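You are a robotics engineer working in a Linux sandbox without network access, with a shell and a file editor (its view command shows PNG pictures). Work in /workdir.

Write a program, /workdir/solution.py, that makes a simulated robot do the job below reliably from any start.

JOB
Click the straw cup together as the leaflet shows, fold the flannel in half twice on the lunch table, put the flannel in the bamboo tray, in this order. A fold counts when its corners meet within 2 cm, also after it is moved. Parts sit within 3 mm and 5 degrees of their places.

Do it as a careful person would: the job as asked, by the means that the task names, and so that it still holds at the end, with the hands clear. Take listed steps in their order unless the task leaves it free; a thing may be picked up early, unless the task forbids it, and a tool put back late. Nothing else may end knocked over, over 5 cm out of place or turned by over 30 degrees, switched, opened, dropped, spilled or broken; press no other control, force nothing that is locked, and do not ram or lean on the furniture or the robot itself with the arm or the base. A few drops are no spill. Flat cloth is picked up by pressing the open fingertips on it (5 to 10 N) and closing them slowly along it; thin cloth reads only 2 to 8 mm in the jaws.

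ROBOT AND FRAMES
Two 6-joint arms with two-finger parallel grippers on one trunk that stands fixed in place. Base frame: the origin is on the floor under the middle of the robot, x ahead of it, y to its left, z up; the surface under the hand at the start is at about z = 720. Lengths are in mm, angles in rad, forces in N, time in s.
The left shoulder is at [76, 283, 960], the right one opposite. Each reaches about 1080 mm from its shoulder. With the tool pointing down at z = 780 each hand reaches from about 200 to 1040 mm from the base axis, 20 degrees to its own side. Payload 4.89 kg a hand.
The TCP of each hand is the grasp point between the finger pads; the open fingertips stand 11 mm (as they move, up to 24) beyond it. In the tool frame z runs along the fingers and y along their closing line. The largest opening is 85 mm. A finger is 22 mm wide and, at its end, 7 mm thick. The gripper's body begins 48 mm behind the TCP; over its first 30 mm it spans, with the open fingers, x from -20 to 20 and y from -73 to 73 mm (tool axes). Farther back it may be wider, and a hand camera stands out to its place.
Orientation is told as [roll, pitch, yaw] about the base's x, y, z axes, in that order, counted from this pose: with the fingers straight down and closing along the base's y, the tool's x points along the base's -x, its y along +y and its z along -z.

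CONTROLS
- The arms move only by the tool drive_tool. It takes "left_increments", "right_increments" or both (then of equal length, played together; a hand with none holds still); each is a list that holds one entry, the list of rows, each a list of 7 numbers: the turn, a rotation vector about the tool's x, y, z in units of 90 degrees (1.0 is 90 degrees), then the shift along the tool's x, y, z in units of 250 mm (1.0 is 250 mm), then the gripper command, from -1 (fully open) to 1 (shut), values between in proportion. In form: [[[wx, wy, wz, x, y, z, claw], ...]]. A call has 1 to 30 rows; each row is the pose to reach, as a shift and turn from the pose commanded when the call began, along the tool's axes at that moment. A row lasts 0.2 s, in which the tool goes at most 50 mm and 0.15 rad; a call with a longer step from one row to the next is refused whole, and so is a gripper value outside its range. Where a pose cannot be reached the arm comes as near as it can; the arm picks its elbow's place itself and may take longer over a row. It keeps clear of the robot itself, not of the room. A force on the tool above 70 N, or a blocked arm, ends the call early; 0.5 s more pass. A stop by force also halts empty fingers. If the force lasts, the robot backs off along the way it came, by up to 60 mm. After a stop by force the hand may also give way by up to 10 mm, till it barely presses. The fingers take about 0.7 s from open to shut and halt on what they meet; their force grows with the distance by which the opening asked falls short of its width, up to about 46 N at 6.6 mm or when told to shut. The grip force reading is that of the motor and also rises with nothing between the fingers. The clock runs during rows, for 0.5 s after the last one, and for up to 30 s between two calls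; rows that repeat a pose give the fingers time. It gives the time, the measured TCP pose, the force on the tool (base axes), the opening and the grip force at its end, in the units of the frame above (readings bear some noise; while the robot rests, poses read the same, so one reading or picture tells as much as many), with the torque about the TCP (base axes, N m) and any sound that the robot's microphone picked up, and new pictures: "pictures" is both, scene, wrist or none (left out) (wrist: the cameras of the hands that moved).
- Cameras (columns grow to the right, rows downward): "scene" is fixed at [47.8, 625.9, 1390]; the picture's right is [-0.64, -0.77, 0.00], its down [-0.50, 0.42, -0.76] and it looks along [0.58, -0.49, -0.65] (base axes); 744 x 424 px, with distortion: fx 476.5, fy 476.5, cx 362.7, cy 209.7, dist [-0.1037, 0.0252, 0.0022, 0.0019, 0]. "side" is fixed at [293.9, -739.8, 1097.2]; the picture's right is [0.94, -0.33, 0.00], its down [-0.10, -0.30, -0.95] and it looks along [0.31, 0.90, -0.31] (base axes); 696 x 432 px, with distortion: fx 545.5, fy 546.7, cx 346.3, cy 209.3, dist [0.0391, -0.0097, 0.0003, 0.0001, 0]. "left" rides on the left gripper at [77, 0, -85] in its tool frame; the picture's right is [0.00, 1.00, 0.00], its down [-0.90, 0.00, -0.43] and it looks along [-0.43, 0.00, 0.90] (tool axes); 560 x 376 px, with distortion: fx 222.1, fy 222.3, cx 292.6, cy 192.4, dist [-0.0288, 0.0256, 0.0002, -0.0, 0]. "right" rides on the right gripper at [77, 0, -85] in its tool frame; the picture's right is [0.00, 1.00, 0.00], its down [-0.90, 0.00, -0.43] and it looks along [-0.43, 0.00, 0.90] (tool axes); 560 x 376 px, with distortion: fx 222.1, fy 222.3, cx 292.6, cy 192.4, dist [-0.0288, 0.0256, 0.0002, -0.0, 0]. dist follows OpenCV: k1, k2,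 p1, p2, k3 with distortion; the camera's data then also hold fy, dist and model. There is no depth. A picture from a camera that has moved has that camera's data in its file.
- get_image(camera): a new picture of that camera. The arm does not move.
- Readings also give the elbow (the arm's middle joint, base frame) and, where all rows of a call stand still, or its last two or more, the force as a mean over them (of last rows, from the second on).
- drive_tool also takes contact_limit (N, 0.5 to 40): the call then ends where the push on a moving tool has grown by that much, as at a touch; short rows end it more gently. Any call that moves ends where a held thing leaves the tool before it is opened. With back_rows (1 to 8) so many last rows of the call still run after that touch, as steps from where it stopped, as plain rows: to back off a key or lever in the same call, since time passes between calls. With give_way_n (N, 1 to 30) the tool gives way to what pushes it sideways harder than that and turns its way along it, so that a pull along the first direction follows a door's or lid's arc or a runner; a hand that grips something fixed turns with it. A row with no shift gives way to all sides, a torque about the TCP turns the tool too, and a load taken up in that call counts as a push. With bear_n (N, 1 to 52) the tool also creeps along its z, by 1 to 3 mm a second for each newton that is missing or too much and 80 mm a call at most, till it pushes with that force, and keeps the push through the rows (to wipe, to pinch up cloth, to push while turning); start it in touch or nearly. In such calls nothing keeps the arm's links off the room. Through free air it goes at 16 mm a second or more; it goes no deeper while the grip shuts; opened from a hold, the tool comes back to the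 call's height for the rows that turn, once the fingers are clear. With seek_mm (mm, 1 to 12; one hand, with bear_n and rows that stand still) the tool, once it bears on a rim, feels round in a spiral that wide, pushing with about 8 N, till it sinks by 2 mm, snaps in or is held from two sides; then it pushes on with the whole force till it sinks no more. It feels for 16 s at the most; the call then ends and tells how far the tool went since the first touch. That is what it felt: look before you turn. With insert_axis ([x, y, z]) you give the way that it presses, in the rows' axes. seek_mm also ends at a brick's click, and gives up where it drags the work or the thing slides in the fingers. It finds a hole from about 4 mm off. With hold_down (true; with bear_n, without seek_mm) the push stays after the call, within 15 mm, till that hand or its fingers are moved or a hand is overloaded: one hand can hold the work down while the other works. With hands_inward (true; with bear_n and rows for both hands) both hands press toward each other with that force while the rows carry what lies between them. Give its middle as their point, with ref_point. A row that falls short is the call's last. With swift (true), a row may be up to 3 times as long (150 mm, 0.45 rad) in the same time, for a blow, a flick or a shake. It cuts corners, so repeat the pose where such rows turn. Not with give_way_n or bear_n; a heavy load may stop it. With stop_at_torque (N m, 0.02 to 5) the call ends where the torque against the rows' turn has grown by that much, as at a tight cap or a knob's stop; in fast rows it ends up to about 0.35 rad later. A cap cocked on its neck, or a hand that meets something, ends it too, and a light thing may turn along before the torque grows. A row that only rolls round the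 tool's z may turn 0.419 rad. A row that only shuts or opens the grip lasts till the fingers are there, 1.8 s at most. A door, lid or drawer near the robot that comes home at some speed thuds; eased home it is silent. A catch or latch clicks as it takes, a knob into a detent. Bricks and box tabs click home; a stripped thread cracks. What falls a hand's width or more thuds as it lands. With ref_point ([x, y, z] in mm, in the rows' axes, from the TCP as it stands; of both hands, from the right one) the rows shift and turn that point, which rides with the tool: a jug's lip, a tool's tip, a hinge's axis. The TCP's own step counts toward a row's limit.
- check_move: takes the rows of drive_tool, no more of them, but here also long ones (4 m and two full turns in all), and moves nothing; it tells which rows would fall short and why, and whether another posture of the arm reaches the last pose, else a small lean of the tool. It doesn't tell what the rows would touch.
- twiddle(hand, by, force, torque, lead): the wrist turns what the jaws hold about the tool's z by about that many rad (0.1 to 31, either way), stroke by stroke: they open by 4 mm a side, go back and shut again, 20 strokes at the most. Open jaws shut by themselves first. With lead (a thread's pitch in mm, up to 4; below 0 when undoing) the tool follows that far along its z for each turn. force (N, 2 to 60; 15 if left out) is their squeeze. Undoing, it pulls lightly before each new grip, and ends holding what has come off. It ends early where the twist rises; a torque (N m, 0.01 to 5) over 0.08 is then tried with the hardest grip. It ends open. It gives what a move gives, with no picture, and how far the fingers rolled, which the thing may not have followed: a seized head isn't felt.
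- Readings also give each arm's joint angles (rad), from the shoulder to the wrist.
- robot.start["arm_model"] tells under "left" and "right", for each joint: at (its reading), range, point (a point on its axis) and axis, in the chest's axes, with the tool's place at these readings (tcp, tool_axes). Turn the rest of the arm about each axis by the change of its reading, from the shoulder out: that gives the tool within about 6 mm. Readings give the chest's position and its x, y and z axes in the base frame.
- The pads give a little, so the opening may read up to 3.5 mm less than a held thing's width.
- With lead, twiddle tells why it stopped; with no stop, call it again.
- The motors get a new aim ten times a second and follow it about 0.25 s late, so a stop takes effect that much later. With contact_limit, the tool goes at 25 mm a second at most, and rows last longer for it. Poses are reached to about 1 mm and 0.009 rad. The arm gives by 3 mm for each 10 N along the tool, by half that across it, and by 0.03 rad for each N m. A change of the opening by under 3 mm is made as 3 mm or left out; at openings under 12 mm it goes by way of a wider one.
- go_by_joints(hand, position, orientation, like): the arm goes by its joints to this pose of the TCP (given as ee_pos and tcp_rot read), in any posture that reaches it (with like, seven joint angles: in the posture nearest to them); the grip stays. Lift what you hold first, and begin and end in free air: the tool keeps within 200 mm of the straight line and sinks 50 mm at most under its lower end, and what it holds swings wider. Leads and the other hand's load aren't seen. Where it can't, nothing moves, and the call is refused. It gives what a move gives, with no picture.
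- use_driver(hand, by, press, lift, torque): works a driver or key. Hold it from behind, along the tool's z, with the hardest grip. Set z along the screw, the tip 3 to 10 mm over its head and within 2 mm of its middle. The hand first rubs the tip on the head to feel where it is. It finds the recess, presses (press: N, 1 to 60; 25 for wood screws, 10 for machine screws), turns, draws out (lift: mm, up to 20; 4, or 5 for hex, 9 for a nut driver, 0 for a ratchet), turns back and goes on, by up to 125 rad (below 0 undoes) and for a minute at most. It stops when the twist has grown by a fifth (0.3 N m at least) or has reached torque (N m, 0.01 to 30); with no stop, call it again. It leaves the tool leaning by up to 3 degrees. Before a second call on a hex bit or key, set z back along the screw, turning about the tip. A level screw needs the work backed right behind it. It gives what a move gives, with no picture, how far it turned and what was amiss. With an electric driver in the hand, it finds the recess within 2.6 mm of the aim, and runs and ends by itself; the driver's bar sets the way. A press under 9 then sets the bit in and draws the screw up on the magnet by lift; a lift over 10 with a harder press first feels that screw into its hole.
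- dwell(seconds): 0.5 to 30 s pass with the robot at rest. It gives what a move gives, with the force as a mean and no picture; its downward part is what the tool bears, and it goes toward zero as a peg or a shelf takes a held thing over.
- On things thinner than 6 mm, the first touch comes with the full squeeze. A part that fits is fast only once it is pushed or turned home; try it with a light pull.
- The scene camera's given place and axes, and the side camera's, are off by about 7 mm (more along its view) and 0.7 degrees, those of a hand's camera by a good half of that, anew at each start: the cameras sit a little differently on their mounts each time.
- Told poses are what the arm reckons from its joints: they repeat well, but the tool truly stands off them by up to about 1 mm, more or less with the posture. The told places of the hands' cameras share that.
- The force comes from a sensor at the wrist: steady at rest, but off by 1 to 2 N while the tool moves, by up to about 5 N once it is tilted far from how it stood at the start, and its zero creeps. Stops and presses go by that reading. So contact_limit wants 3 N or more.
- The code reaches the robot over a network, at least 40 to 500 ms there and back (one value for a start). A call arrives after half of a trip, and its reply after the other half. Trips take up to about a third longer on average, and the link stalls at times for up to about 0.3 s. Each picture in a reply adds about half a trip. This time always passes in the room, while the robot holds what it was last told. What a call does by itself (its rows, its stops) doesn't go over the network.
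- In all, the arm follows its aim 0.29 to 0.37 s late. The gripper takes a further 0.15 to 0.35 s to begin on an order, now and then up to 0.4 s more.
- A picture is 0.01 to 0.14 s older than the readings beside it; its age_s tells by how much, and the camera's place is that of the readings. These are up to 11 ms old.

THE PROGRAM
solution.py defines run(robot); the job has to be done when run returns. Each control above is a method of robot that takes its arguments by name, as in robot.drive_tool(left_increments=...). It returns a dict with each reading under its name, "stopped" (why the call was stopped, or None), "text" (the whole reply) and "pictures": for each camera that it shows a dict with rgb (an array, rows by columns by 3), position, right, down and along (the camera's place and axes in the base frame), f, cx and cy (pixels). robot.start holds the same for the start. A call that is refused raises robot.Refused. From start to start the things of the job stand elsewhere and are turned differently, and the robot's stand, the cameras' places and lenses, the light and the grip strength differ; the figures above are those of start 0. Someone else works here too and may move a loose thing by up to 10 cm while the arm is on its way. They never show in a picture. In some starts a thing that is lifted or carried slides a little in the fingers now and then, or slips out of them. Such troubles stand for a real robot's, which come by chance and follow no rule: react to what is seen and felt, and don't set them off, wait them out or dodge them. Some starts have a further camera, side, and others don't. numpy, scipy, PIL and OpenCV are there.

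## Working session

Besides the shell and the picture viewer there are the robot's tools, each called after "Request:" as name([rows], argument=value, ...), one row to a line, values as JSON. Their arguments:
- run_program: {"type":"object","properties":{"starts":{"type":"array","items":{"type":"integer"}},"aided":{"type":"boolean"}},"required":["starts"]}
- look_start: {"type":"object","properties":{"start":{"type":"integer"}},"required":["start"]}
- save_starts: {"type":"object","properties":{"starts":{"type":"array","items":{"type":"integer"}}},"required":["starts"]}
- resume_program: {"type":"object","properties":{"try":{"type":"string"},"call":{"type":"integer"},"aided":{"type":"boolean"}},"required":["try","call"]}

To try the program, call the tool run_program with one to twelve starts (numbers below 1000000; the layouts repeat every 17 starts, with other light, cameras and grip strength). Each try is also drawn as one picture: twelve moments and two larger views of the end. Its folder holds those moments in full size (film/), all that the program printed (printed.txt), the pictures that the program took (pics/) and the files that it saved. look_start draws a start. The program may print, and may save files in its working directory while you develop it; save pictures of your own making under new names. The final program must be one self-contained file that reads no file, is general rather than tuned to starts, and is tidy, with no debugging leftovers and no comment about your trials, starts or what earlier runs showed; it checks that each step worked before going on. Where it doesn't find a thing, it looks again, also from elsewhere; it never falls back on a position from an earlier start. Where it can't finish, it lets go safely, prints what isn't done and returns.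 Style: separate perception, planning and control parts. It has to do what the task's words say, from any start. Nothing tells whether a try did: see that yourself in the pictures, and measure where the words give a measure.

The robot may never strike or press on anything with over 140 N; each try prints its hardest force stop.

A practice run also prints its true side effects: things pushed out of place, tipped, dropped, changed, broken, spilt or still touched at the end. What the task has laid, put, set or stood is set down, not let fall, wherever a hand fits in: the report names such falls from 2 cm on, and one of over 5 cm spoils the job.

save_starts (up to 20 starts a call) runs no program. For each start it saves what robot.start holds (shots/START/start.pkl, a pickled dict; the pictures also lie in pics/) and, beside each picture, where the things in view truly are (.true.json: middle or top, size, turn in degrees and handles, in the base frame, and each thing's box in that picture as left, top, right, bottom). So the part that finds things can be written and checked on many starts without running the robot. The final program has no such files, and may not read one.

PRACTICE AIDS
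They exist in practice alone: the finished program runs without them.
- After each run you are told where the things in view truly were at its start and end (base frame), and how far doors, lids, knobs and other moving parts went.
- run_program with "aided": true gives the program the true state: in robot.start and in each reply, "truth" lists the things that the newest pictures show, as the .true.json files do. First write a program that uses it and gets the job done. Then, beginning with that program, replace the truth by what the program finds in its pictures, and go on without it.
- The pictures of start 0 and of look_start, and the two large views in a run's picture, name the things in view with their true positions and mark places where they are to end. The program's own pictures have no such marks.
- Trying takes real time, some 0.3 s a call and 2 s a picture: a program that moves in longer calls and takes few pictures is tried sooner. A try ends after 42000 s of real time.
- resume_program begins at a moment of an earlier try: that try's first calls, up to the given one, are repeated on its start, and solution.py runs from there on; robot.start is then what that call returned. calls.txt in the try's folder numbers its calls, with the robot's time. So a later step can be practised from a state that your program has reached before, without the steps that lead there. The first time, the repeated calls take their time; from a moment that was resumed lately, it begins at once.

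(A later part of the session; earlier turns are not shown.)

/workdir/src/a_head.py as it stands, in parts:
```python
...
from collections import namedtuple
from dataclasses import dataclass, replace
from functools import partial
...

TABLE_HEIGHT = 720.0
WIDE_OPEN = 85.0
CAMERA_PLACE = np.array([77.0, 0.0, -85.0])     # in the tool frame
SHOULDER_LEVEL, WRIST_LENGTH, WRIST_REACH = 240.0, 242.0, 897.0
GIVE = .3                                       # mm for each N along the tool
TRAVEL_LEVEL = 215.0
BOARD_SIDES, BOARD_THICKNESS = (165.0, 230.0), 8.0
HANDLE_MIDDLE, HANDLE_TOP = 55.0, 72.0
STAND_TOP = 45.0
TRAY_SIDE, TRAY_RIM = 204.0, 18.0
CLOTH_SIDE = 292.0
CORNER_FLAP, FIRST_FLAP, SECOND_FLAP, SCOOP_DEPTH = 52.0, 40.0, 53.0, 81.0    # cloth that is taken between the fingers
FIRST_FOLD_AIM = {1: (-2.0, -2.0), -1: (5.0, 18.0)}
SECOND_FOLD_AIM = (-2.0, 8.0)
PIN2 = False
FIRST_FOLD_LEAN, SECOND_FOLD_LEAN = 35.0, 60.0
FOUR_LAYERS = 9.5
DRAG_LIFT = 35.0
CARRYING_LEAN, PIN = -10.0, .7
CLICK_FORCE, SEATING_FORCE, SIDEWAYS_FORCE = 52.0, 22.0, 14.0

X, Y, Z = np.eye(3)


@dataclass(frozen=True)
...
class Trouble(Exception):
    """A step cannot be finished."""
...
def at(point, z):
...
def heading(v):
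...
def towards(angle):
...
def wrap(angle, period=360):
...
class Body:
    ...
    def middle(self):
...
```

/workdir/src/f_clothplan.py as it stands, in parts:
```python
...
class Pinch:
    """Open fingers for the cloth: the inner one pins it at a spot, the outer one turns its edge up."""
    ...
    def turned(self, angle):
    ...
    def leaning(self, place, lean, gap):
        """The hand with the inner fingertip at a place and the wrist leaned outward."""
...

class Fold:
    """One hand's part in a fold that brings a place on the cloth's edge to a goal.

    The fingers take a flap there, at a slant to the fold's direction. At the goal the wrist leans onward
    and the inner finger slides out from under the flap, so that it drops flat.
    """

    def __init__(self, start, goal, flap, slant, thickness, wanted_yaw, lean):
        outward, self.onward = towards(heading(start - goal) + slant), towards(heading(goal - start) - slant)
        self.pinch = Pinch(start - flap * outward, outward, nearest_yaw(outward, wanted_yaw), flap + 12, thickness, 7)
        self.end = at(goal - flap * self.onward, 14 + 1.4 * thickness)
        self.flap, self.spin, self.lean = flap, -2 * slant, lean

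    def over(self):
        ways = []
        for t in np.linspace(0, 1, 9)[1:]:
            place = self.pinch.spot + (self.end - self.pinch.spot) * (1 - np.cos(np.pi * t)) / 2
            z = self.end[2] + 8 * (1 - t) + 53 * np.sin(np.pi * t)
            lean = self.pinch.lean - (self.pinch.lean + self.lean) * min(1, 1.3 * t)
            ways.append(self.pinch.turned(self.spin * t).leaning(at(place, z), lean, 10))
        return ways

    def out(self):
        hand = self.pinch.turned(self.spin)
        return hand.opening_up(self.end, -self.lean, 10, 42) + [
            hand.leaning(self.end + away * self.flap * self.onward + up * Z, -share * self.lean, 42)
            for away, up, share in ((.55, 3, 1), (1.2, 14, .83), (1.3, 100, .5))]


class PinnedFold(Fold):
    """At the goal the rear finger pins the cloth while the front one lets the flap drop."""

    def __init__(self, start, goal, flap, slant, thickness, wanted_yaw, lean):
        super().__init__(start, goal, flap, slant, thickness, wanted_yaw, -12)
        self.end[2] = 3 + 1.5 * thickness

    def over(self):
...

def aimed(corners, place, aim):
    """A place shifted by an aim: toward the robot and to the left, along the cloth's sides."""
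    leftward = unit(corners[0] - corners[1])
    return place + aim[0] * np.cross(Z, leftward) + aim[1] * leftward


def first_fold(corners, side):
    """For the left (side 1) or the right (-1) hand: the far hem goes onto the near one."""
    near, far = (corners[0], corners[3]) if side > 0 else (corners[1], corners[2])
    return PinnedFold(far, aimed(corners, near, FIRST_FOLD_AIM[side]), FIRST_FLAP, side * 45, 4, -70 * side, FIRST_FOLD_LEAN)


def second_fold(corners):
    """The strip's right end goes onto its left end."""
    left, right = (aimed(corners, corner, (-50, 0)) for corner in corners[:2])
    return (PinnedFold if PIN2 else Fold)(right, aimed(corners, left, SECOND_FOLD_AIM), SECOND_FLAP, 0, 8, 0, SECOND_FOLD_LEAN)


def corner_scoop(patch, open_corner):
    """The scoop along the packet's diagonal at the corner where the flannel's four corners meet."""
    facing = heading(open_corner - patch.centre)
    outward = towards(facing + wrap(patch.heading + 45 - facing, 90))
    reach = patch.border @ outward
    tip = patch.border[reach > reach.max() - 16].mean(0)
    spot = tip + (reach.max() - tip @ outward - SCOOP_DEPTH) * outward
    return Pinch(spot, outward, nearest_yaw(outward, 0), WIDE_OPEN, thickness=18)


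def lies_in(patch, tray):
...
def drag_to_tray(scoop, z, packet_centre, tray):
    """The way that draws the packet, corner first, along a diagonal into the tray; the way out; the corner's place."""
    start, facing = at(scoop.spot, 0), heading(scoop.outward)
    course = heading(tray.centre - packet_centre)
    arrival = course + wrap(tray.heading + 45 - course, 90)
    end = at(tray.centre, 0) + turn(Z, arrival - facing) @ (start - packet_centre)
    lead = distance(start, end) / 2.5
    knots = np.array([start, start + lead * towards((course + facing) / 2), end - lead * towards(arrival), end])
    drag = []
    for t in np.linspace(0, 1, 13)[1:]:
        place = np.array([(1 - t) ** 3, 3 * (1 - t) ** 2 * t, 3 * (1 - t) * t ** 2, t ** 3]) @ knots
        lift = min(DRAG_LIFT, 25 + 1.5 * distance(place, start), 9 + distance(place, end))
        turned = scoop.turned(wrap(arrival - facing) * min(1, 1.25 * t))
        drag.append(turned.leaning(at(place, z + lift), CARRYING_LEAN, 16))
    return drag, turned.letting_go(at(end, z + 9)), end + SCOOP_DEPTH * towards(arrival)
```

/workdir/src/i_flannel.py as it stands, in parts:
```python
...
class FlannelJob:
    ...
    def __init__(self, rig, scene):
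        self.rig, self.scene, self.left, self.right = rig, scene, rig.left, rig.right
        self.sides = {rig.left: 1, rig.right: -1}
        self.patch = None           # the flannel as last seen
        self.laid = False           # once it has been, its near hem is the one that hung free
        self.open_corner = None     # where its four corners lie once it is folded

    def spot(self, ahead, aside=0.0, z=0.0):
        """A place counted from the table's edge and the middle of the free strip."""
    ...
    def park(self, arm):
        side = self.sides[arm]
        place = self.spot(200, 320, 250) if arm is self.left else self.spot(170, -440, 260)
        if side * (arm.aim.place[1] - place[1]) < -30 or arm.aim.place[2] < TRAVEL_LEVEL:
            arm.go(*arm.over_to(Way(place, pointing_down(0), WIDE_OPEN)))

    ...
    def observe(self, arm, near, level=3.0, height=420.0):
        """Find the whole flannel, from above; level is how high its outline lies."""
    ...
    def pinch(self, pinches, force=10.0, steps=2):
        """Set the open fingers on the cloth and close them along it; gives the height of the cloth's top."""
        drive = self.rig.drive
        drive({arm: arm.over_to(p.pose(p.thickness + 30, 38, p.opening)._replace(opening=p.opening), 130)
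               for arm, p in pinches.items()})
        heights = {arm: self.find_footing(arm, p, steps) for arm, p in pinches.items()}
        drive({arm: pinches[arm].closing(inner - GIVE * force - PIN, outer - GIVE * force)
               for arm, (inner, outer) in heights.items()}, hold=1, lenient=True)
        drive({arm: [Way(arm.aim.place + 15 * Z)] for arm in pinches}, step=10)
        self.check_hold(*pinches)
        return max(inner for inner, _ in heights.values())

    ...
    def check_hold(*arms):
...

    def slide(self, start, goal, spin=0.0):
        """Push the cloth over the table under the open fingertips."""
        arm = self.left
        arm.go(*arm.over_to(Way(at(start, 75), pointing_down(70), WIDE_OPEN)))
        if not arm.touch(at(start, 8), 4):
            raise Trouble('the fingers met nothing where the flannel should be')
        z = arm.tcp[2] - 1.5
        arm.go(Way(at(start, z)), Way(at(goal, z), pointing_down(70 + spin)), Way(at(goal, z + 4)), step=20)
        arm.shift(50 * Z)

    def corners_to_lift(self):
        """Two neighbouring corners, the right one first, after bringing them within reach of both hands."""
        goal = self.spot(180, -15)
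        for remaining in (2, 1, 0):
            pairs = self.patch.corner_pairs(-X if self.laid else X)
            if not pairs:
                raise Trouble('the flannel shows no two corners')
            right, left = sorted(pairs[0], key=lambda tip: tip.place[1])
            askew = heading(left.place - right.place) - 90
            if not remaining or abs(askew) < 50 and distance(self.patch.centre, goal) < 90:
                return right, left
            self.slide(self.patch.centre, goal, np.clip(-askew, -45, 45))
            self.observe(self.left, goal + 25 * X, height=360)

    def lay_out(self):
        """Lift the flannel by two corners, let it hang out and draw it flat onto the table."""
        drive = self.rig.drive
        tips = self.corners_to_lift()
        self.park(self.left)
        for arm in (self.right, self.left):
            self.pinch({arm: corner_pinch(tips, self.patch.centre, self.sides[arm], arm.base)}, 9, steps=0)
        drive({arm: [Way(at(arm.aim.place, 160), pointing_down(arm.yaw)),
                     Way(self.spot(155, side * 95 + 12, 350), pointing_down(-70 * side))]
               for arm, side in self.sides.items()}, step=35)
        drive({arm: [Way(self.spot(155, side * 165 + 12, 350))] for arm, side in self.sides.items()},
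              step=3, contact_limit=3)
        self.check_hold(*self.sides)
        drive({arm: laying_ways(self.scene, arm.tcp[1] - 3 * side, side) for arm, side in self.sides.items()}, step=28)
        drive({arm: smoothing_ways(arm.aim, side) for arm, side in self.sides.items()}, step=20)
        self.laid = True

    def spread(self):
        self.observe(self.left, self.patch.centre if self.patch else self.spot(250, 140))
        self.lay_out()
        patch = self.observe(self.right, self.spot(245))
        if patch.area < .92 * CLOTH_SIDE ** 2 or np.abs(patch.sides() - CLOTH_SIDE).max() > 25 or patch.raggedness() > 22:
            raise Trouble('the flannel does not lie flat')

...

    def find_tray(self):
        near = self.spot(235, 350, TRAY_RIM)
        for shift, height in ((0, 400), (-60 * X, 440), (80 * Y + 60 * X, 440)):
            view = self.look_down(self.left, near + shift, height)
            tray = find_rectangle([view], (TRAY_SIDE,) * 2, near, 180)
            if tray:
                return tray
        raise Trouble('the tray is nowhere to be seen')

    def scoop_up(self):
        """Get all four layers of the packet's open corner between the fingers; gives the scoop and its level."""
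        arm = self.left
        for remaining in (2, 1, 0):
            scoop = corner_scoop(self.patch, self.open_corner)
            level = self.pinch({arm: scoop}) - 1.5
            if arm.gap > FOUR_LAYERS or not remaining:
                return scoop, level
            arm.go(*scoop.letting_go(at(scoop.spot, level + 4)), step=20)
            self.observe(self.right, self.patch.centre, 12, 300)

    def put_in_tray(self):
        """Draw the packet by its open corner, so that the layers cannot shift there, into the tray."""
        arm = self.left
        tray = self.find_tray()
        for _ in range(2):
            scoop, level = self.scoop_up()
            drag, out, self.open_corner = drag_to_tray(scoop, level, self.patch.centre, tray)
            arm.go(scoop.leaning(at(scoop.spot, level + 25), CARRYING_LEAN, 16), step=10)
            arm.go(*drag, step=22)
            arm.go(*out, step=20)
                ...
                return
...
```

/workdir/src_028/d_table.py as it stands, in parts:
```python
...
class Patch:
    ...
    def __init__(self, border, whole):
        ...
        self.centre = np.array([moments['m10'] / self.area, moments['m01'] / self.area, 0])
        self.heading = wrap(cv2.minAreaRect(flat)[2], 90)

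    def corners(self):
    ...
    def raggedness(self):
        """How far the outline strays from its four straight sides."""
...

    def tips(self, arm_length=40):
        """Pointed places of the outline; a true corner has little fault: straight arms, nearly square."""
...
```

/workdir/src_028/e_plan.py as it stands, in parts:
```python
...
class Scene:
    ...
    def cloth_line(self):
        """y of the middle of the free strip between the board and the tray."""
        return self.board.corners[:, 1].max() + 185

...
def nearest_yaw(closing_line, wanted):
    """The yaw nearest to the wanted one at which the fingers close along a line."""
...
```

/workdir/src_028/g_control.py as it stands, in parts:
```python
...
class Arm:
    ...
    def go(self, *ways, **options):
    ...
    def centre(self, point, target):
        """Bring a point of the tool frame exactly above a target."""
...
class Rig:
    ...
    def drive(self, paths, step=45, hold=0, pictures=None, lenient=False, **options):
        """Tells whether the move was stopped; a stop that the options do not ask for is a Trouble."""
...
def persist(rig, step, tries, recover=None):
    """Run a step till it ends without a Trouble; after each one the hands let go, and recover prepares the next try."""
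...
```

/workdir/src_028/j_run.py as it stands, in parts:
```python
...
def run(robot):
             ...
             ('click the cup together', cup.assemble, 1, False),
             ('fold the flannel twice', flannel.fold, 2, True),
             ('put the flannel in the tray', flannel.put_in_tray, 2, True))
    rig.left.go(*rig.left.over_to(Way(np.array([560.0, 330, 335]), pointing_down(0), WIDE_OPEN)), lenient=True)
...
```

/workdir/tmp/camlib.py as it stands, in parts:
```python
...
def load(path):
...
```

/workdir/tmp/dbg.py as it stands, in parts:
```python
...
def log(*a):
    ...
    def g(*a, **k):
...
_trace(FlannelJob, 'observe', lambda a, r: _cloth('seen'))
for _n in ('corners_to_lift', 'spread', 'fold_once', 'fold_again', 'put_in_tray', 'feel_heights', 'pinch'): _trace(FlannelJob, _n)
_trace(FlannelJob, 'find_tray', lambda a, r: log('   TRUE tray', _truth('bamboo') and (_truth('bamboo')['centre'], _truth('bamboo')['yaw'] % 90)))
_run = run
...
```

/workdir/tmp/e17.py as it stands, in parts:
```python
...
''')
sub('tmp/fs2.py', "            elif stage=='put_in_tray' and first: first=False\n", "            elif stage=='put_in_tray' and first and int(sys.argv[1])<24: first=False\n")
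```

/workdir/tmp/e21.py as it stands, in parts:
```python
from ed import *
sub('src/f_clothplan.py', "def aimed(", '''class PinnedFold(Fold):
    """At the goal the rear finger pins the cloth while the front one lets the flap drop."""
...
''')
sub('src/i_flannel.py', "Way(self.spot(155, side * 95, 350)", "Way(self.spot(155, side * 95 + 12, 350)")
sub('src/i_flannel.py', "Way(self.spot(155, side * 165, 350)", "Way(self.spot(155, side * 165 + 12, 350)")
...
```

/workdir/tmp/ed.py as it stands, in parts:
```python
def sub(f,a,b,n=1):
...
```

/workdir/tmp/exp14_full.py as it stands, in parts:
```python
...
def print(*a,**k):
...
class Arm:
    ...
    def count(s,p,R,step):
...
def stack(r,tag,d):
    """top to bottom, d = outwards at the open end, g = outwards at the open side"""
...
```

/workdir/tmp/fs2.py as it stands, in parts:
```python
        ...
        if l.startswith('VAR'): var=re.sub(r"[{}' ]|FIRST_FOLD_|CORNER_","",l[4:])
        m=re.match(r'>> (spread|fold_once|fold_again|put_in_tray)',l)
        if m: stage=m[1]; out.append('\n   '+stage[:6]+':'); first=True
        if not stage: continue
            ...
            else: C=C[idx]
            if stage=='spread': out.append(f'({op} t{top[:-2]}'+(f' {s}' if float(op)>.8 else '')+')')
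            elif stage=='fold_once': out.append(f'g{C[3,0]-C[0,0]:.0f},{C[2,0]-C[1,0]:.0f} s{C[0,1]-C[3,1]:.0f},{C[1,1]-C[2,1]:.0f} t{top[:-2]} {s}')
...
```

View /workdir/tmp/m.png

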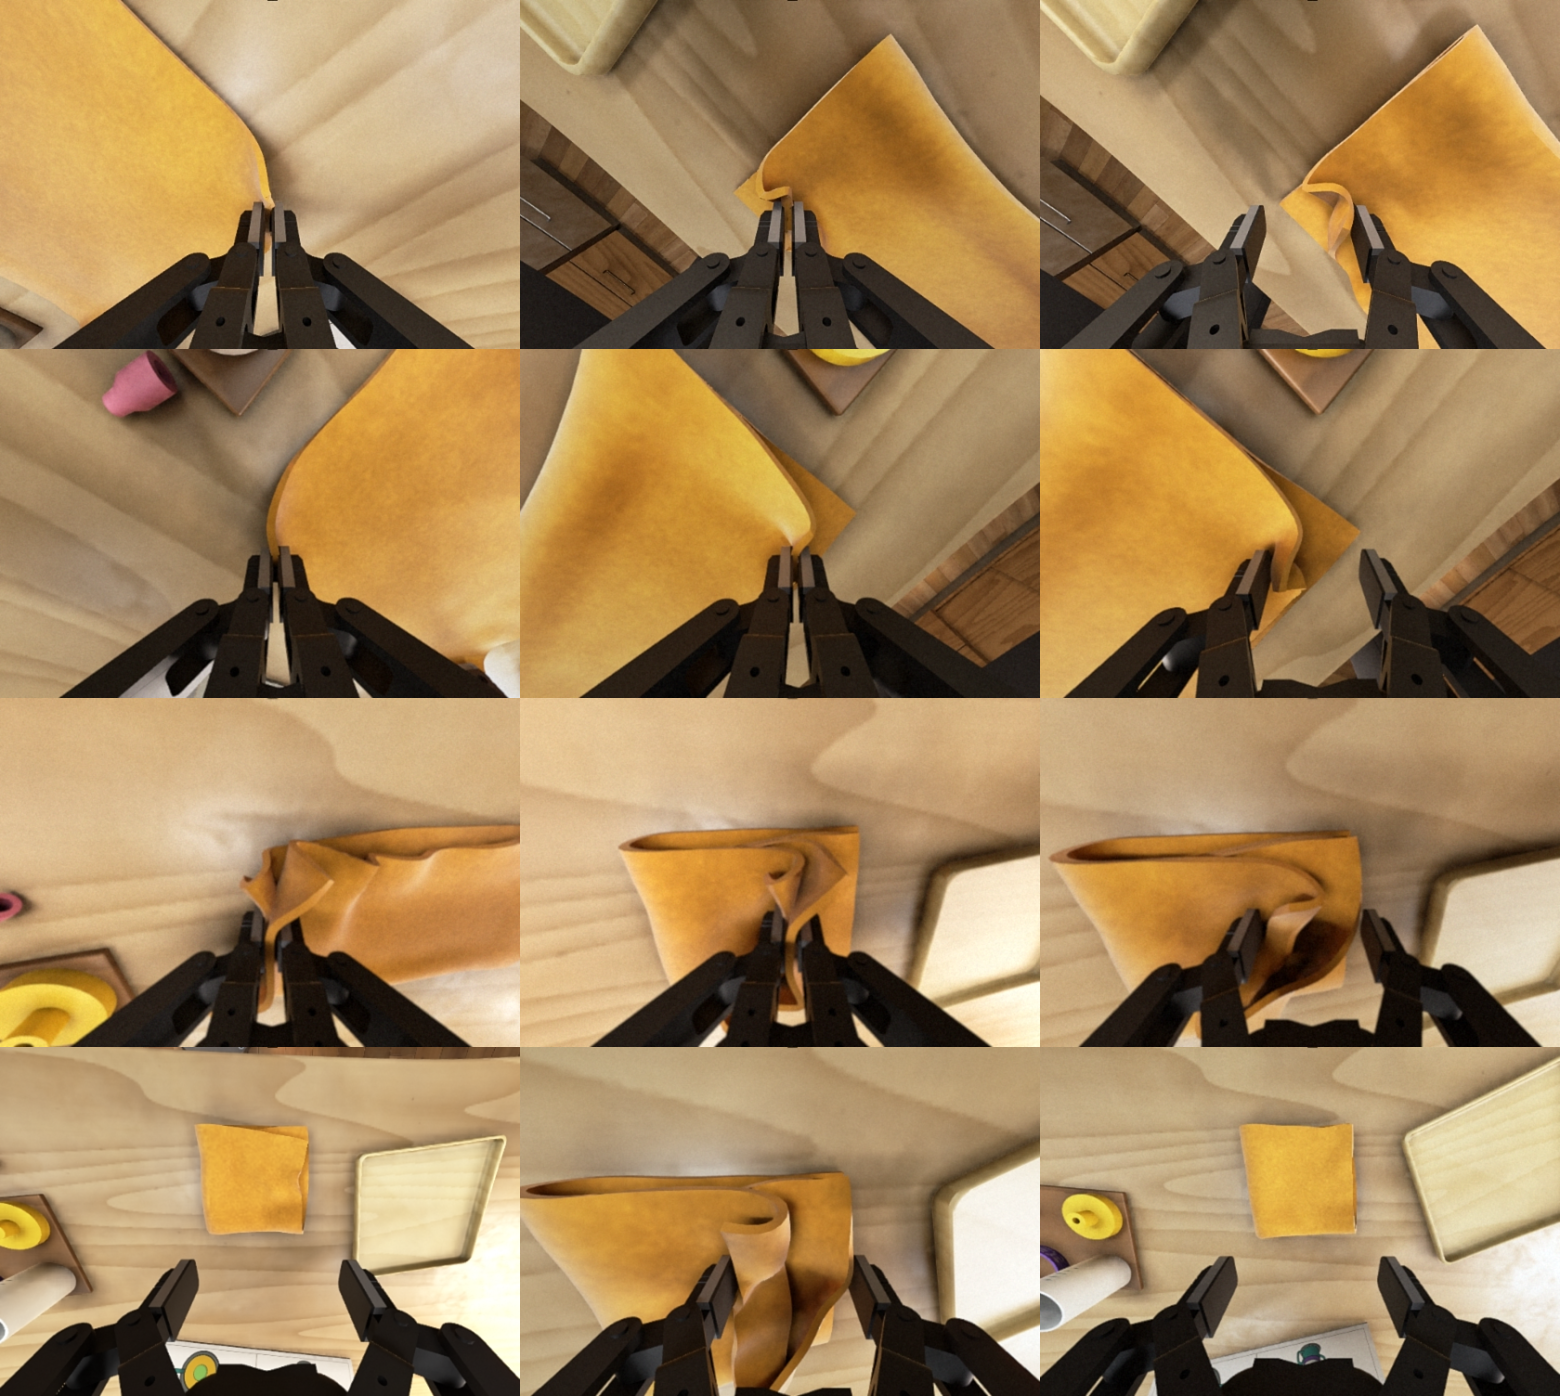

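```bash
cd /workdir; ls shots | head -30 | tr '\n' ' '; cat > tmp/room.py <<'E'
import json,glob,numpy as np
seen={}
for d in glob.glob('/workdir/shots/*'):
    s=int(d.split('/')[-1]); T={}
    for f in glob.glob(d+'/pics/*.true.json')+glob.glob(d+'/*.true.json'):
        j=json.load(open(f)); j=j if isinstance(j,list) else j.get('things',j.get('truth'))
        for t in j: T[t['name']]=t
    seen.setdefault(s%17,T)
def rect(c,a,s):
    a=np.radians(a); u=np.array([np.cos(a),np.sin(a)]); v=np.array([-u[1],u[0]])
    return np.array([c[:2]+i*s[0]/2*u+j*s[1]/2*v for i,j in((1,1),(-1,1),(-1,-1),(1,-1))])
for k in sorted(seen):
    T=seen[k]; g=lambda n: next(t for m,t in T.items() if n in m)
    edge=g('lunch')['top'][0]-403; b=g('board'); B=rect(np.array(b['centre']),b['yaw'],(230,165)); be=B[:,1].max()
    t=g('bamboo'); R=rect(np.array(t['centre']),t['yaw'],(204,204))-[edge,be]
    P=np.vstack([np.linspace(a,b_,200) for a,b_ in zip(R,np.roll(R,-1,0))])
    prof=[ (int(P[abs(P[:,0]-x)<12][:,1].min()) if (abs(P[:,0]-x)<12).any() else None) for x in range(80,440,40)]
    print(k,'board x',(B[:,0].min()-edge).round(),(B[:,0].max()-edge).round(),'tray min y',R[:,1].min().round(),prof, 'flannel',(np.array(g('flannel')['centre'][:2])-[edge,be]).round())
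E
python3 tmp/room.py
```

```text
0 1 10 11 12 13 14 15 16 2 3 4 5 6 7 8 9 0 board x 163.0 339.0 tray min y 416.0 [469, 416, 429, 444, 458, 473, None, None, None] flannel [248. 321.]
1 board x 166.0 330.0 tray min y 457.0 [None, None, 477, 458, 460, 463, 466, 469, None] flannel [248. 325.]
2 board x 166.0 330.0 tray min y 395.0 [None, None, 404, 402, 400, 398, 396, 394, None] flannel [248. 323.]
3 board x 171.0 355.0 tray min y 393.0 [443, 392, 407, 426, 445, 463, None, None, None] flannel [248. 319.]
4 board x 166.0 330.0 tray min y 433.0 [493, 432, 445, 468, 491, 514, None, None, None] flannel [248. 325.]
5 board x 159.0 339.0 tray min y 395.0 [None, None, 394, 396, 399, 402, 404, 407, None] flannel [249. 317.]
6 board x 167.0 355.0 tray min y 419.0 [608, 419, 423, 428, 433, 438, 443, None, None] flannel [248. 321.]
7 board x 166.0 330.0 tray min y 371.0 [None, 563, 371, 375, 382, 390, 398, 406, None] flannel [249. 318.]
8 board x 162.0 330.0 tray min y 412.0 [None, None, 445, 437, 430, 422, 414, 430, None] flannel [249. 324.]
9 board x 157.0 329.0 tray min y 454.0 [462, 459, 457, 455, 453, None, None, None, None] flannel [248. 321.]
10 board x 166.0 330.0 tray min y 413.0 [453, 443, 434, 425, 416, 419, 593, None, None] flannel [248. 325.]
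11 board x 166.0 330.0 tray min y 447.0 [None, None, 510, 494, 477, 461, 447, 498, 597] flannel [248. 325.]
12 board x 166.0 330.0 tray min y 392.0 [448, 432, 417, 402, 392, 471, 575, None, None] flannel [248. 325.]
13 board x 166.0 330.0 tray min y 454.0 [473, 469, 465, 460, 456, 453, None, None, None] flannel [248. 325.]
14 board x 166.0 330.0 tray min y 412.0 [None, 459, 448, 438, 427, 416, 412, 557, None] flannel [249. 324.]
15 board x 166.0 330.0 tray min y 413.0 [478, 462, 447, 431, 416, 432, 536, None, None] flannel [248. 325.]Traceback (most recent call last):
  File "/workdir/tmp/room.py", line 14, in <module>
    edge=g('lunch')['top'][0]-403; b=g('board'); B=rect(np.array(b['centre']),b['yaw'],(230,165)); be=B[:,1].max()
                                     ~^^^^^^^^^
  File "/workdir/tmp/room.py", line 13, in <lambda>
    T=seen[k]; g=lambda n: next(t for m,t in T.items() if n in m)
                           ~~~~^^^^^^^^^^^^^^^^^^^^^^^^^^^^^^^^^^
StopIteration
```

```bash
cd /workdir; cp -r src src_029; cat tmp/ed.py; cat > tmp/e22.py <<'E'
from ed import *
import re
def rd(f): return open(f'/workdir/src/{f}.py').read()
def wr(f,s): open(f'/workdir/src/{f}.py','w').write(s)
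def between(f,a,b,new):
    s=rd(f); i=s.index(a); j=s.index(b,i) if b else len(s); wr(f,s[:i]+new+s[j:])
def rep(f,a,b):
    s=rd(f); assert s.count(a)==1,(f,a,s.count(a)); wr(f,s.replace(a,b))

between('a_head','TABLE_HEIGHT =','X, Y, Z =','''TABLE_HEIGHT = 720.0
WIDE_OPEN = 85.0
CAMERA_PLACE = np.array([77.0, 0.0, -85.0])     # in the tool frame
SHOULDER_LEVEL, WRIST_LENGTH, WRIST_REACH = 240.0, 242.0, 897.0
GIVE = .3                                       # mm for each N along the tool
TRAVEL_LEVEL = 215.0

BOARD_SIDES, BOARD_THICKNESS = (165.0, 230.0), 8.0
HANDLE_MIDDLE, HANDLE_TOP = 55.0, 72.0
STAND_TOP = 45.0
CLICK_FORCE, SEATING_FORCE, SIDEWAYS_FORCE = 52.0, 22.0, 14.0

TRAY_SIDE, TRAY_RIM = 204.0, 18.0
CLOTH_SIDE = 292.0
FOUR_LAYERS = 9.5                               # the least that they read in the jaws
CORNER_FLAP, FIRST_FLAP, SECOND_FLAP, SCOOP_DEPTH = 52.0, 40.0, 53.0, 81.0  # cloth taken between the fingers
# Where a fold sets its corner down, toward the robot and to the left of the corner below. The right one of the
# first fold stays short, because the second fold takes that layer round the inner, shorter way.
FIRST_FOLD_AIM = {1: (-2.0, 0.0), -1: (5.0, 20.0)}
SECOND_FOLD_AIM = (-2.0, 2.0)
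PINNING_LEAN, CARRYING_LEAN = -12.0, -10.0
CARRYING_HEIGHT = 120.0                         # at which the hanging packet clears the tray's rim

''')
between('f_clothplan','class Fold:','def aimed(','''class Fold:
    """One hand's part in a fold that brings a place on the cloth's edge to a goal.

    The fingers take a flap there, at a slant to the fold's direction. At the goal the rear finger pins the
    cloth while the front one lets the flap drop; then the rear one brushes over it.
    """

    def __init__(self, start, goal, flap, slant, thickness, wanted_yaw):
        outward, self.onward = towards(heading(start - goal) + slant), towards(heading(goal - start) - slant)
        self.pinch = Pinch(start - flap * outward, outward, nearest_yaw(outward, wanted_yaw), flap + 12, thickness, 7)
        self.end = at(goal - flap * self.onward, 3 + 1.5 * thickness)
        self.flap, self.spin = flap, -2 * slant

    def over(self):
        """The arch to just above the goal."""
        pinch, ways = self.pinch, []
        for t in np.linspace(0, 1, 9)[1:]:
            place = pinch.spot + (self.end - pinch.spot) * (1 - np.cos(np.pi * t)) / 2
            z = self.end[2] + 20 - 8 * t + 53 * np.sin(np.pi * t)
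            lean = (1 - t) * pinch.lean - t * PINNING_LEAN
            ways.append(pinch.turned(self.spin * t).leaning(at(place, z), lean, pinch.thickness))
        return ways

    def out(self):
        """Pin, open slowly, brush and rise."""
        gap, wide = self.pinch.thickness, self.flap + 12
        hand, pin = replace(self.pinch.turned(self.spin), outward=self.onward), self.end - gap * self.onward
        asked = np.r_[0, 0, 0, np.arange(gap + 3.5, wide, 3.5), wide, wide]
        lift = np.r_[6, 2, np.zeros(len(asked) - 2)]
        rows = [hand.leaning(pin + z * Z, PINNING_LEAN, max(actual, gap))._replace(opening=order)
                for order, actual, z in zip(asked, np.r_[0, asked], lift)]
        return rows + [hand.leaning(pin + away * self.flap * self.onward + up * Z, PINNING_LEAN, wide)
                       for away, up in ((0, 11 + 1.2 * gap), (.9, 13 + 1.2 * gap), (.9, 90))]


''')
rep('f_clothplan',"PinnedFold(far, aimed(corners, near, FIRST_FOLD_AIM[side]), FIRST_FLAP, side * 45, 4, -70 * side, FIRST_FOLD_LEAN)","Fold(far, aimed(corners, near, FIRST_FOLD_AIM[side]), FIRST_FLAP, side * 45, 4, -70 * side)")
rep('f_clothplan',"(PinnedFold if PIN2 else Fold)(right, aimed(corners, left, SECOND_FOLD_AIM), SECOND_FLAP, 0, 8, 0, SECOND_FOLD_LEAN)","Fold(right, aimed(corners, left, SECOND_FOLD_AIM), SECOND_FLAP, 0, 8, 0)")
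rep('f_clothplan','DRAG_LIFT','CARRYING_HEIGHT')
rep('e_plan','[:, 1].max() + 185','[:, 1].max() + 197')
rep('d_table','''        self.heading = wrap(cv2.minAreaRect(flat)[2], 90)
''','''        _, self.extents, angle = cv2.minAreaRect(flat)
        self.heading = wrap(angle, 90)
''')
rep('d_table','''    def tips(self''','''    def is_neat(self, folds):
        """Tells whether it is the outline of the whole cloth, folded in half so many times."""
        share, sides = self.area / CLOTH_SIDE ** 2, self.sides()
        if folds == 0:
            return share > .92 and np.abs(sides - CLOTH_SIDE).max() < 25 and self.raggedness() < 22
        if folds == 1:
            return share < .6 and np.abs(sides - CLOTH_SIDE * np.array([1, .48, 1, .48])).max() < 36
        return .2 < share < .34 and max(self.extents) < .66 * CLOTH_SIDE

    def tips(self''')
F='i_flannel'
rep(F,'self.spot(200, 320, 250) if arm is self.left else self.spot(170, -440, 260)','self.spot(200, 308, 250) if arm is self.left else self.spot(170, -452, 260)')
rep(F,'inner - GIVE * force - PIN,','inner - GIVE * force - .7,')
rep(F,'''def slide(self, start, goal, spin=0.0):
        """Push the cloth over the table under the open fingertips."""
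        arm = self.left
''','''def slide(self, arm, start, goal, spin=0.0):
        """Push the cloth over the table under the open fingertips."""
''')
rep(F,'self.spot(180, -15)','self.spot(180, -27)')
rep(F,'self.slide(self.patch.centre','self.slide(self.left, self.patch.centre')
rep(F,'side * 95 + 12','side * 95'); rep(F,'side * 165 + 12','side * 165')
rep(F,'''        drive = self.rig.drive
        tips = self.corners_to_lift()
''','''        drive = self.rig.drive
        self.observe(self.left, self.patch.centre if self.patch else self.spot(250, 128))
        tips = self.corners_to_lift()
''')
between(F,'    def spread(self):','    def find_tray(','''    def lies_neatly(self, folds):
        """Look whether the flannel lies as it should after so many folds."""
        place = self.open_corner + 45 * (X - Y) if folds == 2 else self.spot((245, 165)[folds], -12)
        return self.observe(self.right, place, (3, 7, 12)[folds], (420, 330, 300)[folds]).is_neat(folds)

    def keep_to_the_strip(self):
        """Draw a flat flannel that has come to lie near the board or the tray back to the middle."""
        astray = self.scene.cloth_line - self.patch.centre[1]
        if abs(astray) > ASTRAY:
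            start = self.patch.centre + np.sign(astray) * .4 * CLOTH_SIDE * Y
            self.slide(self.right, start, start + astray * Y)
            if not self.lies_neatly(0):
                raise Trouble('the flannel does not lie flat')

    def turn_over(self, folds):
        """Carry out the hands' parts in a fold."""
        self.pinch({arm: fold.pinch for arm, fold in folds.items()}, 11)
        self.rig.drive({arm: fold.over() for arm, fold in folds.items()}, step=20)
        self.check_hold(*folds)
        self.rig.drive({arm: fold.out() for arm, fold in folds.items()}, step=20)

    def fold_once(self):
        """Carry the far hem over onto the near one."""
        self.keep_to_the_strip()
        self.turn_over({arm: first_fold(self.patch.corners(), side) for arm, side in self.sides.items()})

    def fold_again(self):
        """Carry the strip's right end over onto its left end."""
        corners = self.patch.corners()
        self.open_corner = corners[0]
        self.park(self.right)
        self.turn_over({self.left: second_fold(corners)})

    def fold(self):
        """Lay out, fold and fold again; a look after each step tells whether to go on, repeat it or begin anew."""
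        steps, done = (self.lay_out, self.fold_once, self.fold_again), 0
        for _ in range(9):
            with suppress(Trouble):
                persist(self.rig, steps[done], 1)
            done = next((count for count in (done + 1, done) if count and self.lies_neatly(count - 1)), 0)
            if done == len(steps):
                return
        raise Trouble('it does not come to lie neatly')

''')
rep('a_head','from dataclasses','from contextlib import suppress\nfrom dataclasses')
rep('a_head','CARRYING_HEIGHT =','ASTRAY = 23.0                                   # how far off the middle of the free strip the flat cloth may lie\nCARRYING_HEIGHT =')
rep(F,'self.spot(235, 350, TRAY_RIM)','self.spot(235, 338, TRAY_RIM)')
between(F,'    def put_in_tray(',None,'''    def carry_to_tray(self):
        """Draw the packet by its open corner, so that the layers cannot shift there, into the tray."""
        arm = self.left
        tray = self.find_tray()
        scoop, level = self.scoop_up()
        drag, out, corner = drag_to_tray(scoop, level, self.patch.centre, tray)
        arm.go(scoop.leaning(at(scoop.spot, level + 25), CARRYING_LEAN, 16), step=10)
        arm.go(*drag, step=22)
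        self.check_hold(arm)
        arm.go(*out, step=20)
        self.open_corner = corner
        tray_now = self.find_tray()
        if not lies_in(self.observe(arm, tray.centre, 12, 300), tray_now):
            raise Trouble('the flannel does not come to lie in the tray')

    def put_in_tray(self):
        persist(self.rig, self.carry_to_tray, 3, lambda: self.observe(self.left, self.patch.centre, 12, 300))
        if not self.patch.is_neat(2):
            raise Trouble('the flannel has come apart on the way')


''')
rep('j_run',"flannel.fold, 2, True","flannel.fold, 1, True"); rep('j_run',"flannel.put_in_tray, 2, True","flannel.put_in_tray, 1, True")
E
cd tmp && python3 e22.py; cd ..; sed -n 80,140p tmp/dbg.py; cat tmp/mock.py | head -60; cat tmp/sum.sh
```

```text
def sub(f,a,b,n=1):
    f='/workdir/'+f; s=open(f).read(); assert s.count(a)>=1,(f,a); assert n is None or s.count(a)==n,(f,a,s.count(a)); open(f,'w').write(s.replace(a,b))
def cut(f,a,b,new):
    f='/workdir/'+f; s=open(f).read(); i=s.index(a); j=s.index(b,i+1) if b else len(s); open(f,'w').write(s[:i]+new+s[j:])
_trace(FlannelJob, 'find_tray', lambda a, r: log('   TRUE tray', _truth('bamboo') and (_truth('bamboo')['centre'], _truth('bamboo')['yaw'] % 90)))
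_run = run
def run(robot):
    for t in robot.start.get('truth', []): _T[t['name']] = t
    try: _MAIN(robot)
    except Exception: log(_tb.format_exc()); raise
    finally: log('REAL', round(_time.time() - _T0))
_MAIN = _run
import sys,pickle,json,os,types
sys.path.insert(0,'/workdir'); os.chdir('/tmp'); 
if os.path.exists('log.txt'): os.remove('log.txt')
import solution as S, numpy as np
from solution import *
s=int(sys.argv[1]); T=json.load(open(f'/workdir/shots/{s}/pics/000_scene.true.json')); T=T if isinstance(T,list) else T.get('things',T)
for c in('right','left'):
    U=json.load(open(f'/workdir/shots/{s}/pics/000_{c}.true.json')); T+=U if isinstance(U,list) else U.get('things',U)
tr=lambda n:next(t for t in T if n in t['name'])
W={}
for k in (HOLDER,)+PARTS:
    t=tr(S._TN[k.name]); ax=turn(towards(t['yaw']+90 if t['tilt']>50 else 90),t['tilt'])@Z; W[k]=Body(k,np.array(t['centre'])-720*Z-ax*(36 if k is HOLDER else k.height/2),ax)
class Robot:
    class Refused(Exception): pass
    def __init__(r):
        r.start=pickle.load(open(f'/workdir/shots/{s}/start.pkl','rb')); r.d=dict(r.start); r.t=0; r.held=None; r.calls=0; r.pics=0
        r.P={h:(np.array(r.d[h+'_ee_pos']),pointing_down(0)) for h in('left','right')}
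    def check_move(r,**k): return {'text':'every row is in reach'}
    def drive_tool(r,left_increments=None,right_increments=None,contact_limit=None,pictures=None,**k):
        stop=None; r.calls+=1; r.pics+=bool(pictures)
        for h,rows in(('left',left_increments),('right',right_increments)):
            if rows is None: continue
            rows=np.array(rows[0]); assert 1<=len(rows)<=30; p,R=r.P[h]; q0,R0=p,R
            for w in rows:
                q=p+R@w[3:6]*250; Q=R@Rotation.from_rotvec(w[:3]*np.pi/2).as_matrix()
                assert np.linalg.norm(q-q0)<=50 and Rotation.from_matrix(R0.T@Q).magnitude()<=.15,(np.linalg.norm(q-q0),Rotation.from_matrix(R0.T@Q).magnitude()); q0,R0=q,Q
            g=(1-rows[-1,6])*42.5; fn=[f.function for f in __import__('inspect').stack()]
            if contact_limit and 'tap_for_hole' not in fn and 'reach_for' not in fn and contact_limit!=5: stop='touch'; q=q+Z*(24 if 'gauge_table' in fn else 9)*(contact_limit!=3)
            if h=='right' and 'fold' not in fn:
                if r.held is None and g<57:
                    for kk,b in W.items():
                        if distance(b.point(kk.grip_at+5),q)<(60 if kk is HOLDER else 22) and q[2]-720<b.point(kk.grip_at)[2]+32 and g<kk.grip_width and kk not in SC[0].in_cup and (kk is not HOLDER or 'move_holder' in fn): r.held=b.seen_from(q-720*Z,Q)
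                if r.held:
                    W[r.held.kind]=r.held.carried(q-720*Z,Q)
                    if g>r.held.kind.grip_width+1: r.held=None
                    else: g=r.held.kind.grip_width
            elif g<1: g=5
            r.P[h]=q,Q; r.d[h+'_ee_pos']=q.round(1).tolist(); r.d[h+'_tcp_rot']=Rotation.from_matrix(Q@pointing_down(0)).as_euler('xyz').tolist(); r.d[h+'_finger_gap']=round(g,1); n=len(rows)
        r.t+=.2*n+.8; r.d.update(stopped=stop,text='',time_s=round(r.t,1),pictures={'left':0,'right':0},heard='snap' if 'press' in fn else ''); return dict(r.d)
S.View=lambda shot,cam,th,tcp,ax,gap: types.SimpleNamespace(tcp=tcp,tool_axes=ax)
S.search=lambda k,v,al,last=None: W[k]
S.fit=lambda G,v,reaches=None,calibrate=False:[W[g.body.kind] for g in G]
S.agreement=lambda *a:.8; S.fit_in_hand=lambda h,v:h
S.handle_heading=lambda h,v: tr('holder')['yaw'] if h.foot[1]>O[1]-300 else 90
O=np.array(tr('lunch')['top']); S.find_table_edge=lambda v:O[0]-405
def rect(c,y,sd): return Rectangle(np.array(c,float),y,np.array([c+a*sd[0]/2*towards(y)+b*sd[1]/2*towards(y+90) for a,b in((1,1),(-1,1),(-1,-1),(1,-1))]))
S.find_rectangle=lambda v,sd,n,sp: rect(at(tr('bamboo')['centre'],18),tr('bamboo')['yaw']%90,sd) if sd[0]==sd[1] else rect(at(tr('board')['centre'],8),(tr('board')['yaw']+90)%180,sd)
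def poly(C):
    C=np.array(C,float); B=np.vstack([a+np.outer(np.arange(0,1,1/distance(a,b)),b-a) for a,b in zip(C,np.roll(C,-1,0))]); return Patch(np.c_[B,0*B[:,0]],True)
def ff(v,e,level=3):
    fn=[f.function for f in __import__('inspect').stack()]; o=O[:2]
    if 'put_in_tray' in fn:
        ff.n+=1
        if ff.n>0: return poly(rect(at(tr('bamboo')['centre'],0),tr('bamboo')['yaw'],(150,150)).corners[:,:2])
    if 'put_in_tray' in fn or 'fold_again' in fn: return poly(o+[[-305,105],[-305,-45],[-160,-45],[-160,105]])
    if 'fold_once' in fn: return poly(o+[[-305,105],[-305,-195],[-160,-195],[-160,105]])
    if 'corners_to_lift' in fn: return poly(o+[[-214,80],[-360,-50],[-280,-120],[-66,-136],[-80,-60]])
    if v.tool_axes is not None and ff.m==0: ff.m=1; return poly(o+[[-189,201],[-262,27],[-170,30],[21,126]])
    return poly(o+[[-301,84],[-265,-206],[13,-181],[-13,101]])
ff.n=ff.m=0; S.find_flannel=ff
#!/bin/bash
# summary of a batch's cup logs
for d in /workdir/runs/$1_start*; do echo "== $(basename $d) $(grep -h '^DROPS\|^REAL' $d/log.txt | tr '\n' ' ') $(grep -h EDGE $d/log.txt | head -1 | sed 's/.*mount/mount/')"
python3 - $d/log.txt <<'P'
import sys,re
L=open(sys.argv[1]).read().split('\n'); out=[]; last=None
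for i,l in enumerate(L):
    if l.startswith('>> add'): out.append('|'+l[7:])
    elif l.startswith('!!'):
        m=l.split(': ',1)[1]
        if m!=last: out.append(f'[{i+1}:{m.replace("a move was stopped: stopped in ","").replace("(right hand): the ","")[:46]}]')
        last=m; continue
    elif l.startswith('DROPPED'): out.append('DROP')
    elif l.startswith('>> take_stock'): out.append('stock')
    elif l.startswith('>> feel'): out.append('seek')
    elif ' 3.5 stopped' in l and out and 'straw' in [o[1:] for o in out if o[0]=='|'][-1:]: out.append('tap')
    elif l.startswith('>> spread'): break
    elif l.startswith('>> lay_aside'): out.append('aside')
    elif l.startswith('>> press_from'): out.append('top')
    elif l.startswith('<< lower_into_cup  False'): out.append('rim')
    elif l.startswith('   AGREE') and float(l.split()[1])<.45: out.append(f'ag{l.split()[1]}{l.split()[2][:2]}')
    elif l.startswith('<< look_closely'):
        m=re.search(r'ERR \[(.*)\] tilt (\d+)/(\d+)',l)
        if m:
            e=[float(x) for x in m[1].split(',')]
            if max(map(abs,e))>2.6 or abs(int(m[2])-int(m[3]))>5: out.append(f'ERR{i+1}{e}t{m[2]}/{m[3]}')
            elif int(m[3])>5: out.append(f't{m[3]}')
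    elif 'Traceback' in l: out.append('CRASH')
    if 'heard' in l: out.append(l.split('heard: ')[-1][:5])
    if l.startswith('>>'): last=None
print('  ',' '.join(out))
P
done
```

```bash
cd /workdir; cat > tmp/e23.py <<'E'
from ed import *
F='src/i_flannel.py'; P='src/f_clothplan.py'
sub(F,"self.open_corner = None     # where its four corners lie once it is folded","self.facing = 135.0         # heading from its middle to where its four corners meet once it is folded")
sub(F,"""        place = self.open_corner + 45 * (X - Y) if folds == 2 else self.spot((245, 165)[folds], -12)
        return self.observe(self.right, place, (3, 7, 12)[folds], (420, 330, 300)[folds]).is_neat(folds)
""","""        ahead, aside, level, height = ((245, -12, 3, 420), (165, -12, 7, 330), (150, 90, 12, 300))[folds]
        return self.observe(self.right, self.spot(ahead, aside), level, height).is_neat(folds)
""")
sub(F,"""        corners = self.patch.corners()
        self.open_corner = corners[0]
        self.park(self.right)
        self.turn_over({self.left: second_fold(corners)})
""","""        self.park(self.right)
        self.turn_over({self.left: second_fold(self.patch.corners())})
""")
sub(F,"corner_scoop(self.patch, self.open_corner)","corner_scoop(self.patch, self.facing)")
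sub(F,"drag, out, corner = drag_to_tray","drag, out, facing = drag_to_tray")
sub(F,"self.open_corner = corner\n","self.facing = facing\n")
sub(P,"def corner_scoop(patch, open_corner):","def corner_scoop(patch, facing):")
sub(P,"    facing = heading(open_corner - patch.centre)\n","")
sub(P,", end + SCOOP_DEPTH * towards(arrival)",", arrival")
sub(P,"""The way that draws the packet, corner first, along a diagonal into the tray; the way out; the corner's place.""","""The way that draws the packet, corner first, into the tray; the way out; the corner's heading then.""")
sub('tmp/dbg.py',"'corners_to_lift', 'spread',","'corners_to_lift', 'lay_out', 'keep_to_the_strip', 'lies_neatly', 'slide', 'carry_to_tray',")
sub('tmp/sum.sh',"'>> spread'","'>> lay_out'")
sub('tmp/fs2.py',"(spread|fold_once|fold_again|put_in_tray)',l)","(spread|lay_out|fold_once|fold_again|put_in_tray)',l)")
sub('tmp/fs2.py',"if m: stage=m[1];","if l.startswith('>> slide') and stage=='fold_once': out.append('SLIDE')\n        if m: stage=m[1].replace('lay_out','spread');")
sub('tmp/fs2.py',"if stage=='spread': out.append(f'({op}","if stage=='spread' or float(op)>.8: out.append(f'({op} y{C[:,1].mean():.0f}")
E
cd tmp && python3 e23.py; cd ..; cat > tmp/full.py <<'E'

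def _MAIN(robot):
    global ASTRAY
    if int(robot.start['left_ee_pos'][0] * 10) % 2: ASTRAY = 8
    log('VAR', ASTRAY)
    _run(robot)
E
sed -n 60,90p tmp/mock.py; python3 - <<'E'
import re
s=open('/workdir/tmp/mock.py').read()
s=s.replace("""    if 'put_in_tray' in fn or 'fold_again' in fn: return""","""    folds=next((f.frame.f_locals['folds'] for f in __import__('inspect').stack() if f.function=='lies_neatly'),None)
    if 'put_in_tray' in fn or folds==2: return""").replace("if 'fold_once' in fn: return","if folds==1: return")
s=s.replace("elif g<1: g=5","elif g<1: g=12 if 'put_in_tray' in fn else 5")
open('/workdir/tmp/mock.py','w').write(s)
E
python3 tmp/build.py dbg full && python3 tmp/mock.py 3; grep -n "^>> \(lay_out\|fold\|slide\|lies\|carry\)\|^!!" /tmp/log.txt | head -30
```

```text
ff.n=ff.m=0; S.find_flannel=ff
SC=[]; _i=Scene.__init__
def i2(x): _i(x); SC.append(x)
Scene.__init__=i2
R=Robot(); S.run(R); print(s,'time',round(R.t),'calls',R.calls,'pics',R.pics,{k.name:W[k].foot.round().tolist() for k in (HOLDER,MOUTHPIECE,COVER)})
2085 lines
3 time 508 calls 195 pics 53 {'holder': [545.0, -478.0, 7.0], 'mouthpiece': [545.0, -478.0, 120.0], 'cover': [545.0, -478.0, 90.0]}
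238:>> lay_out
244:>> slide left [707.7, 158.6, 0.0] [625.0, -4.2, 0.0] -45.00
286:>> lies_neatly 0
292:>> fold_once
294:>> slide right [707.7, 117.0, 0.0] [707.7, 139.6, 0.0]
299:>> lies_neatly 0
330:>> lies_neatly 1
336:>> fold_again
352:>> lies_neatly 2
359:>> carry_to_tray
```

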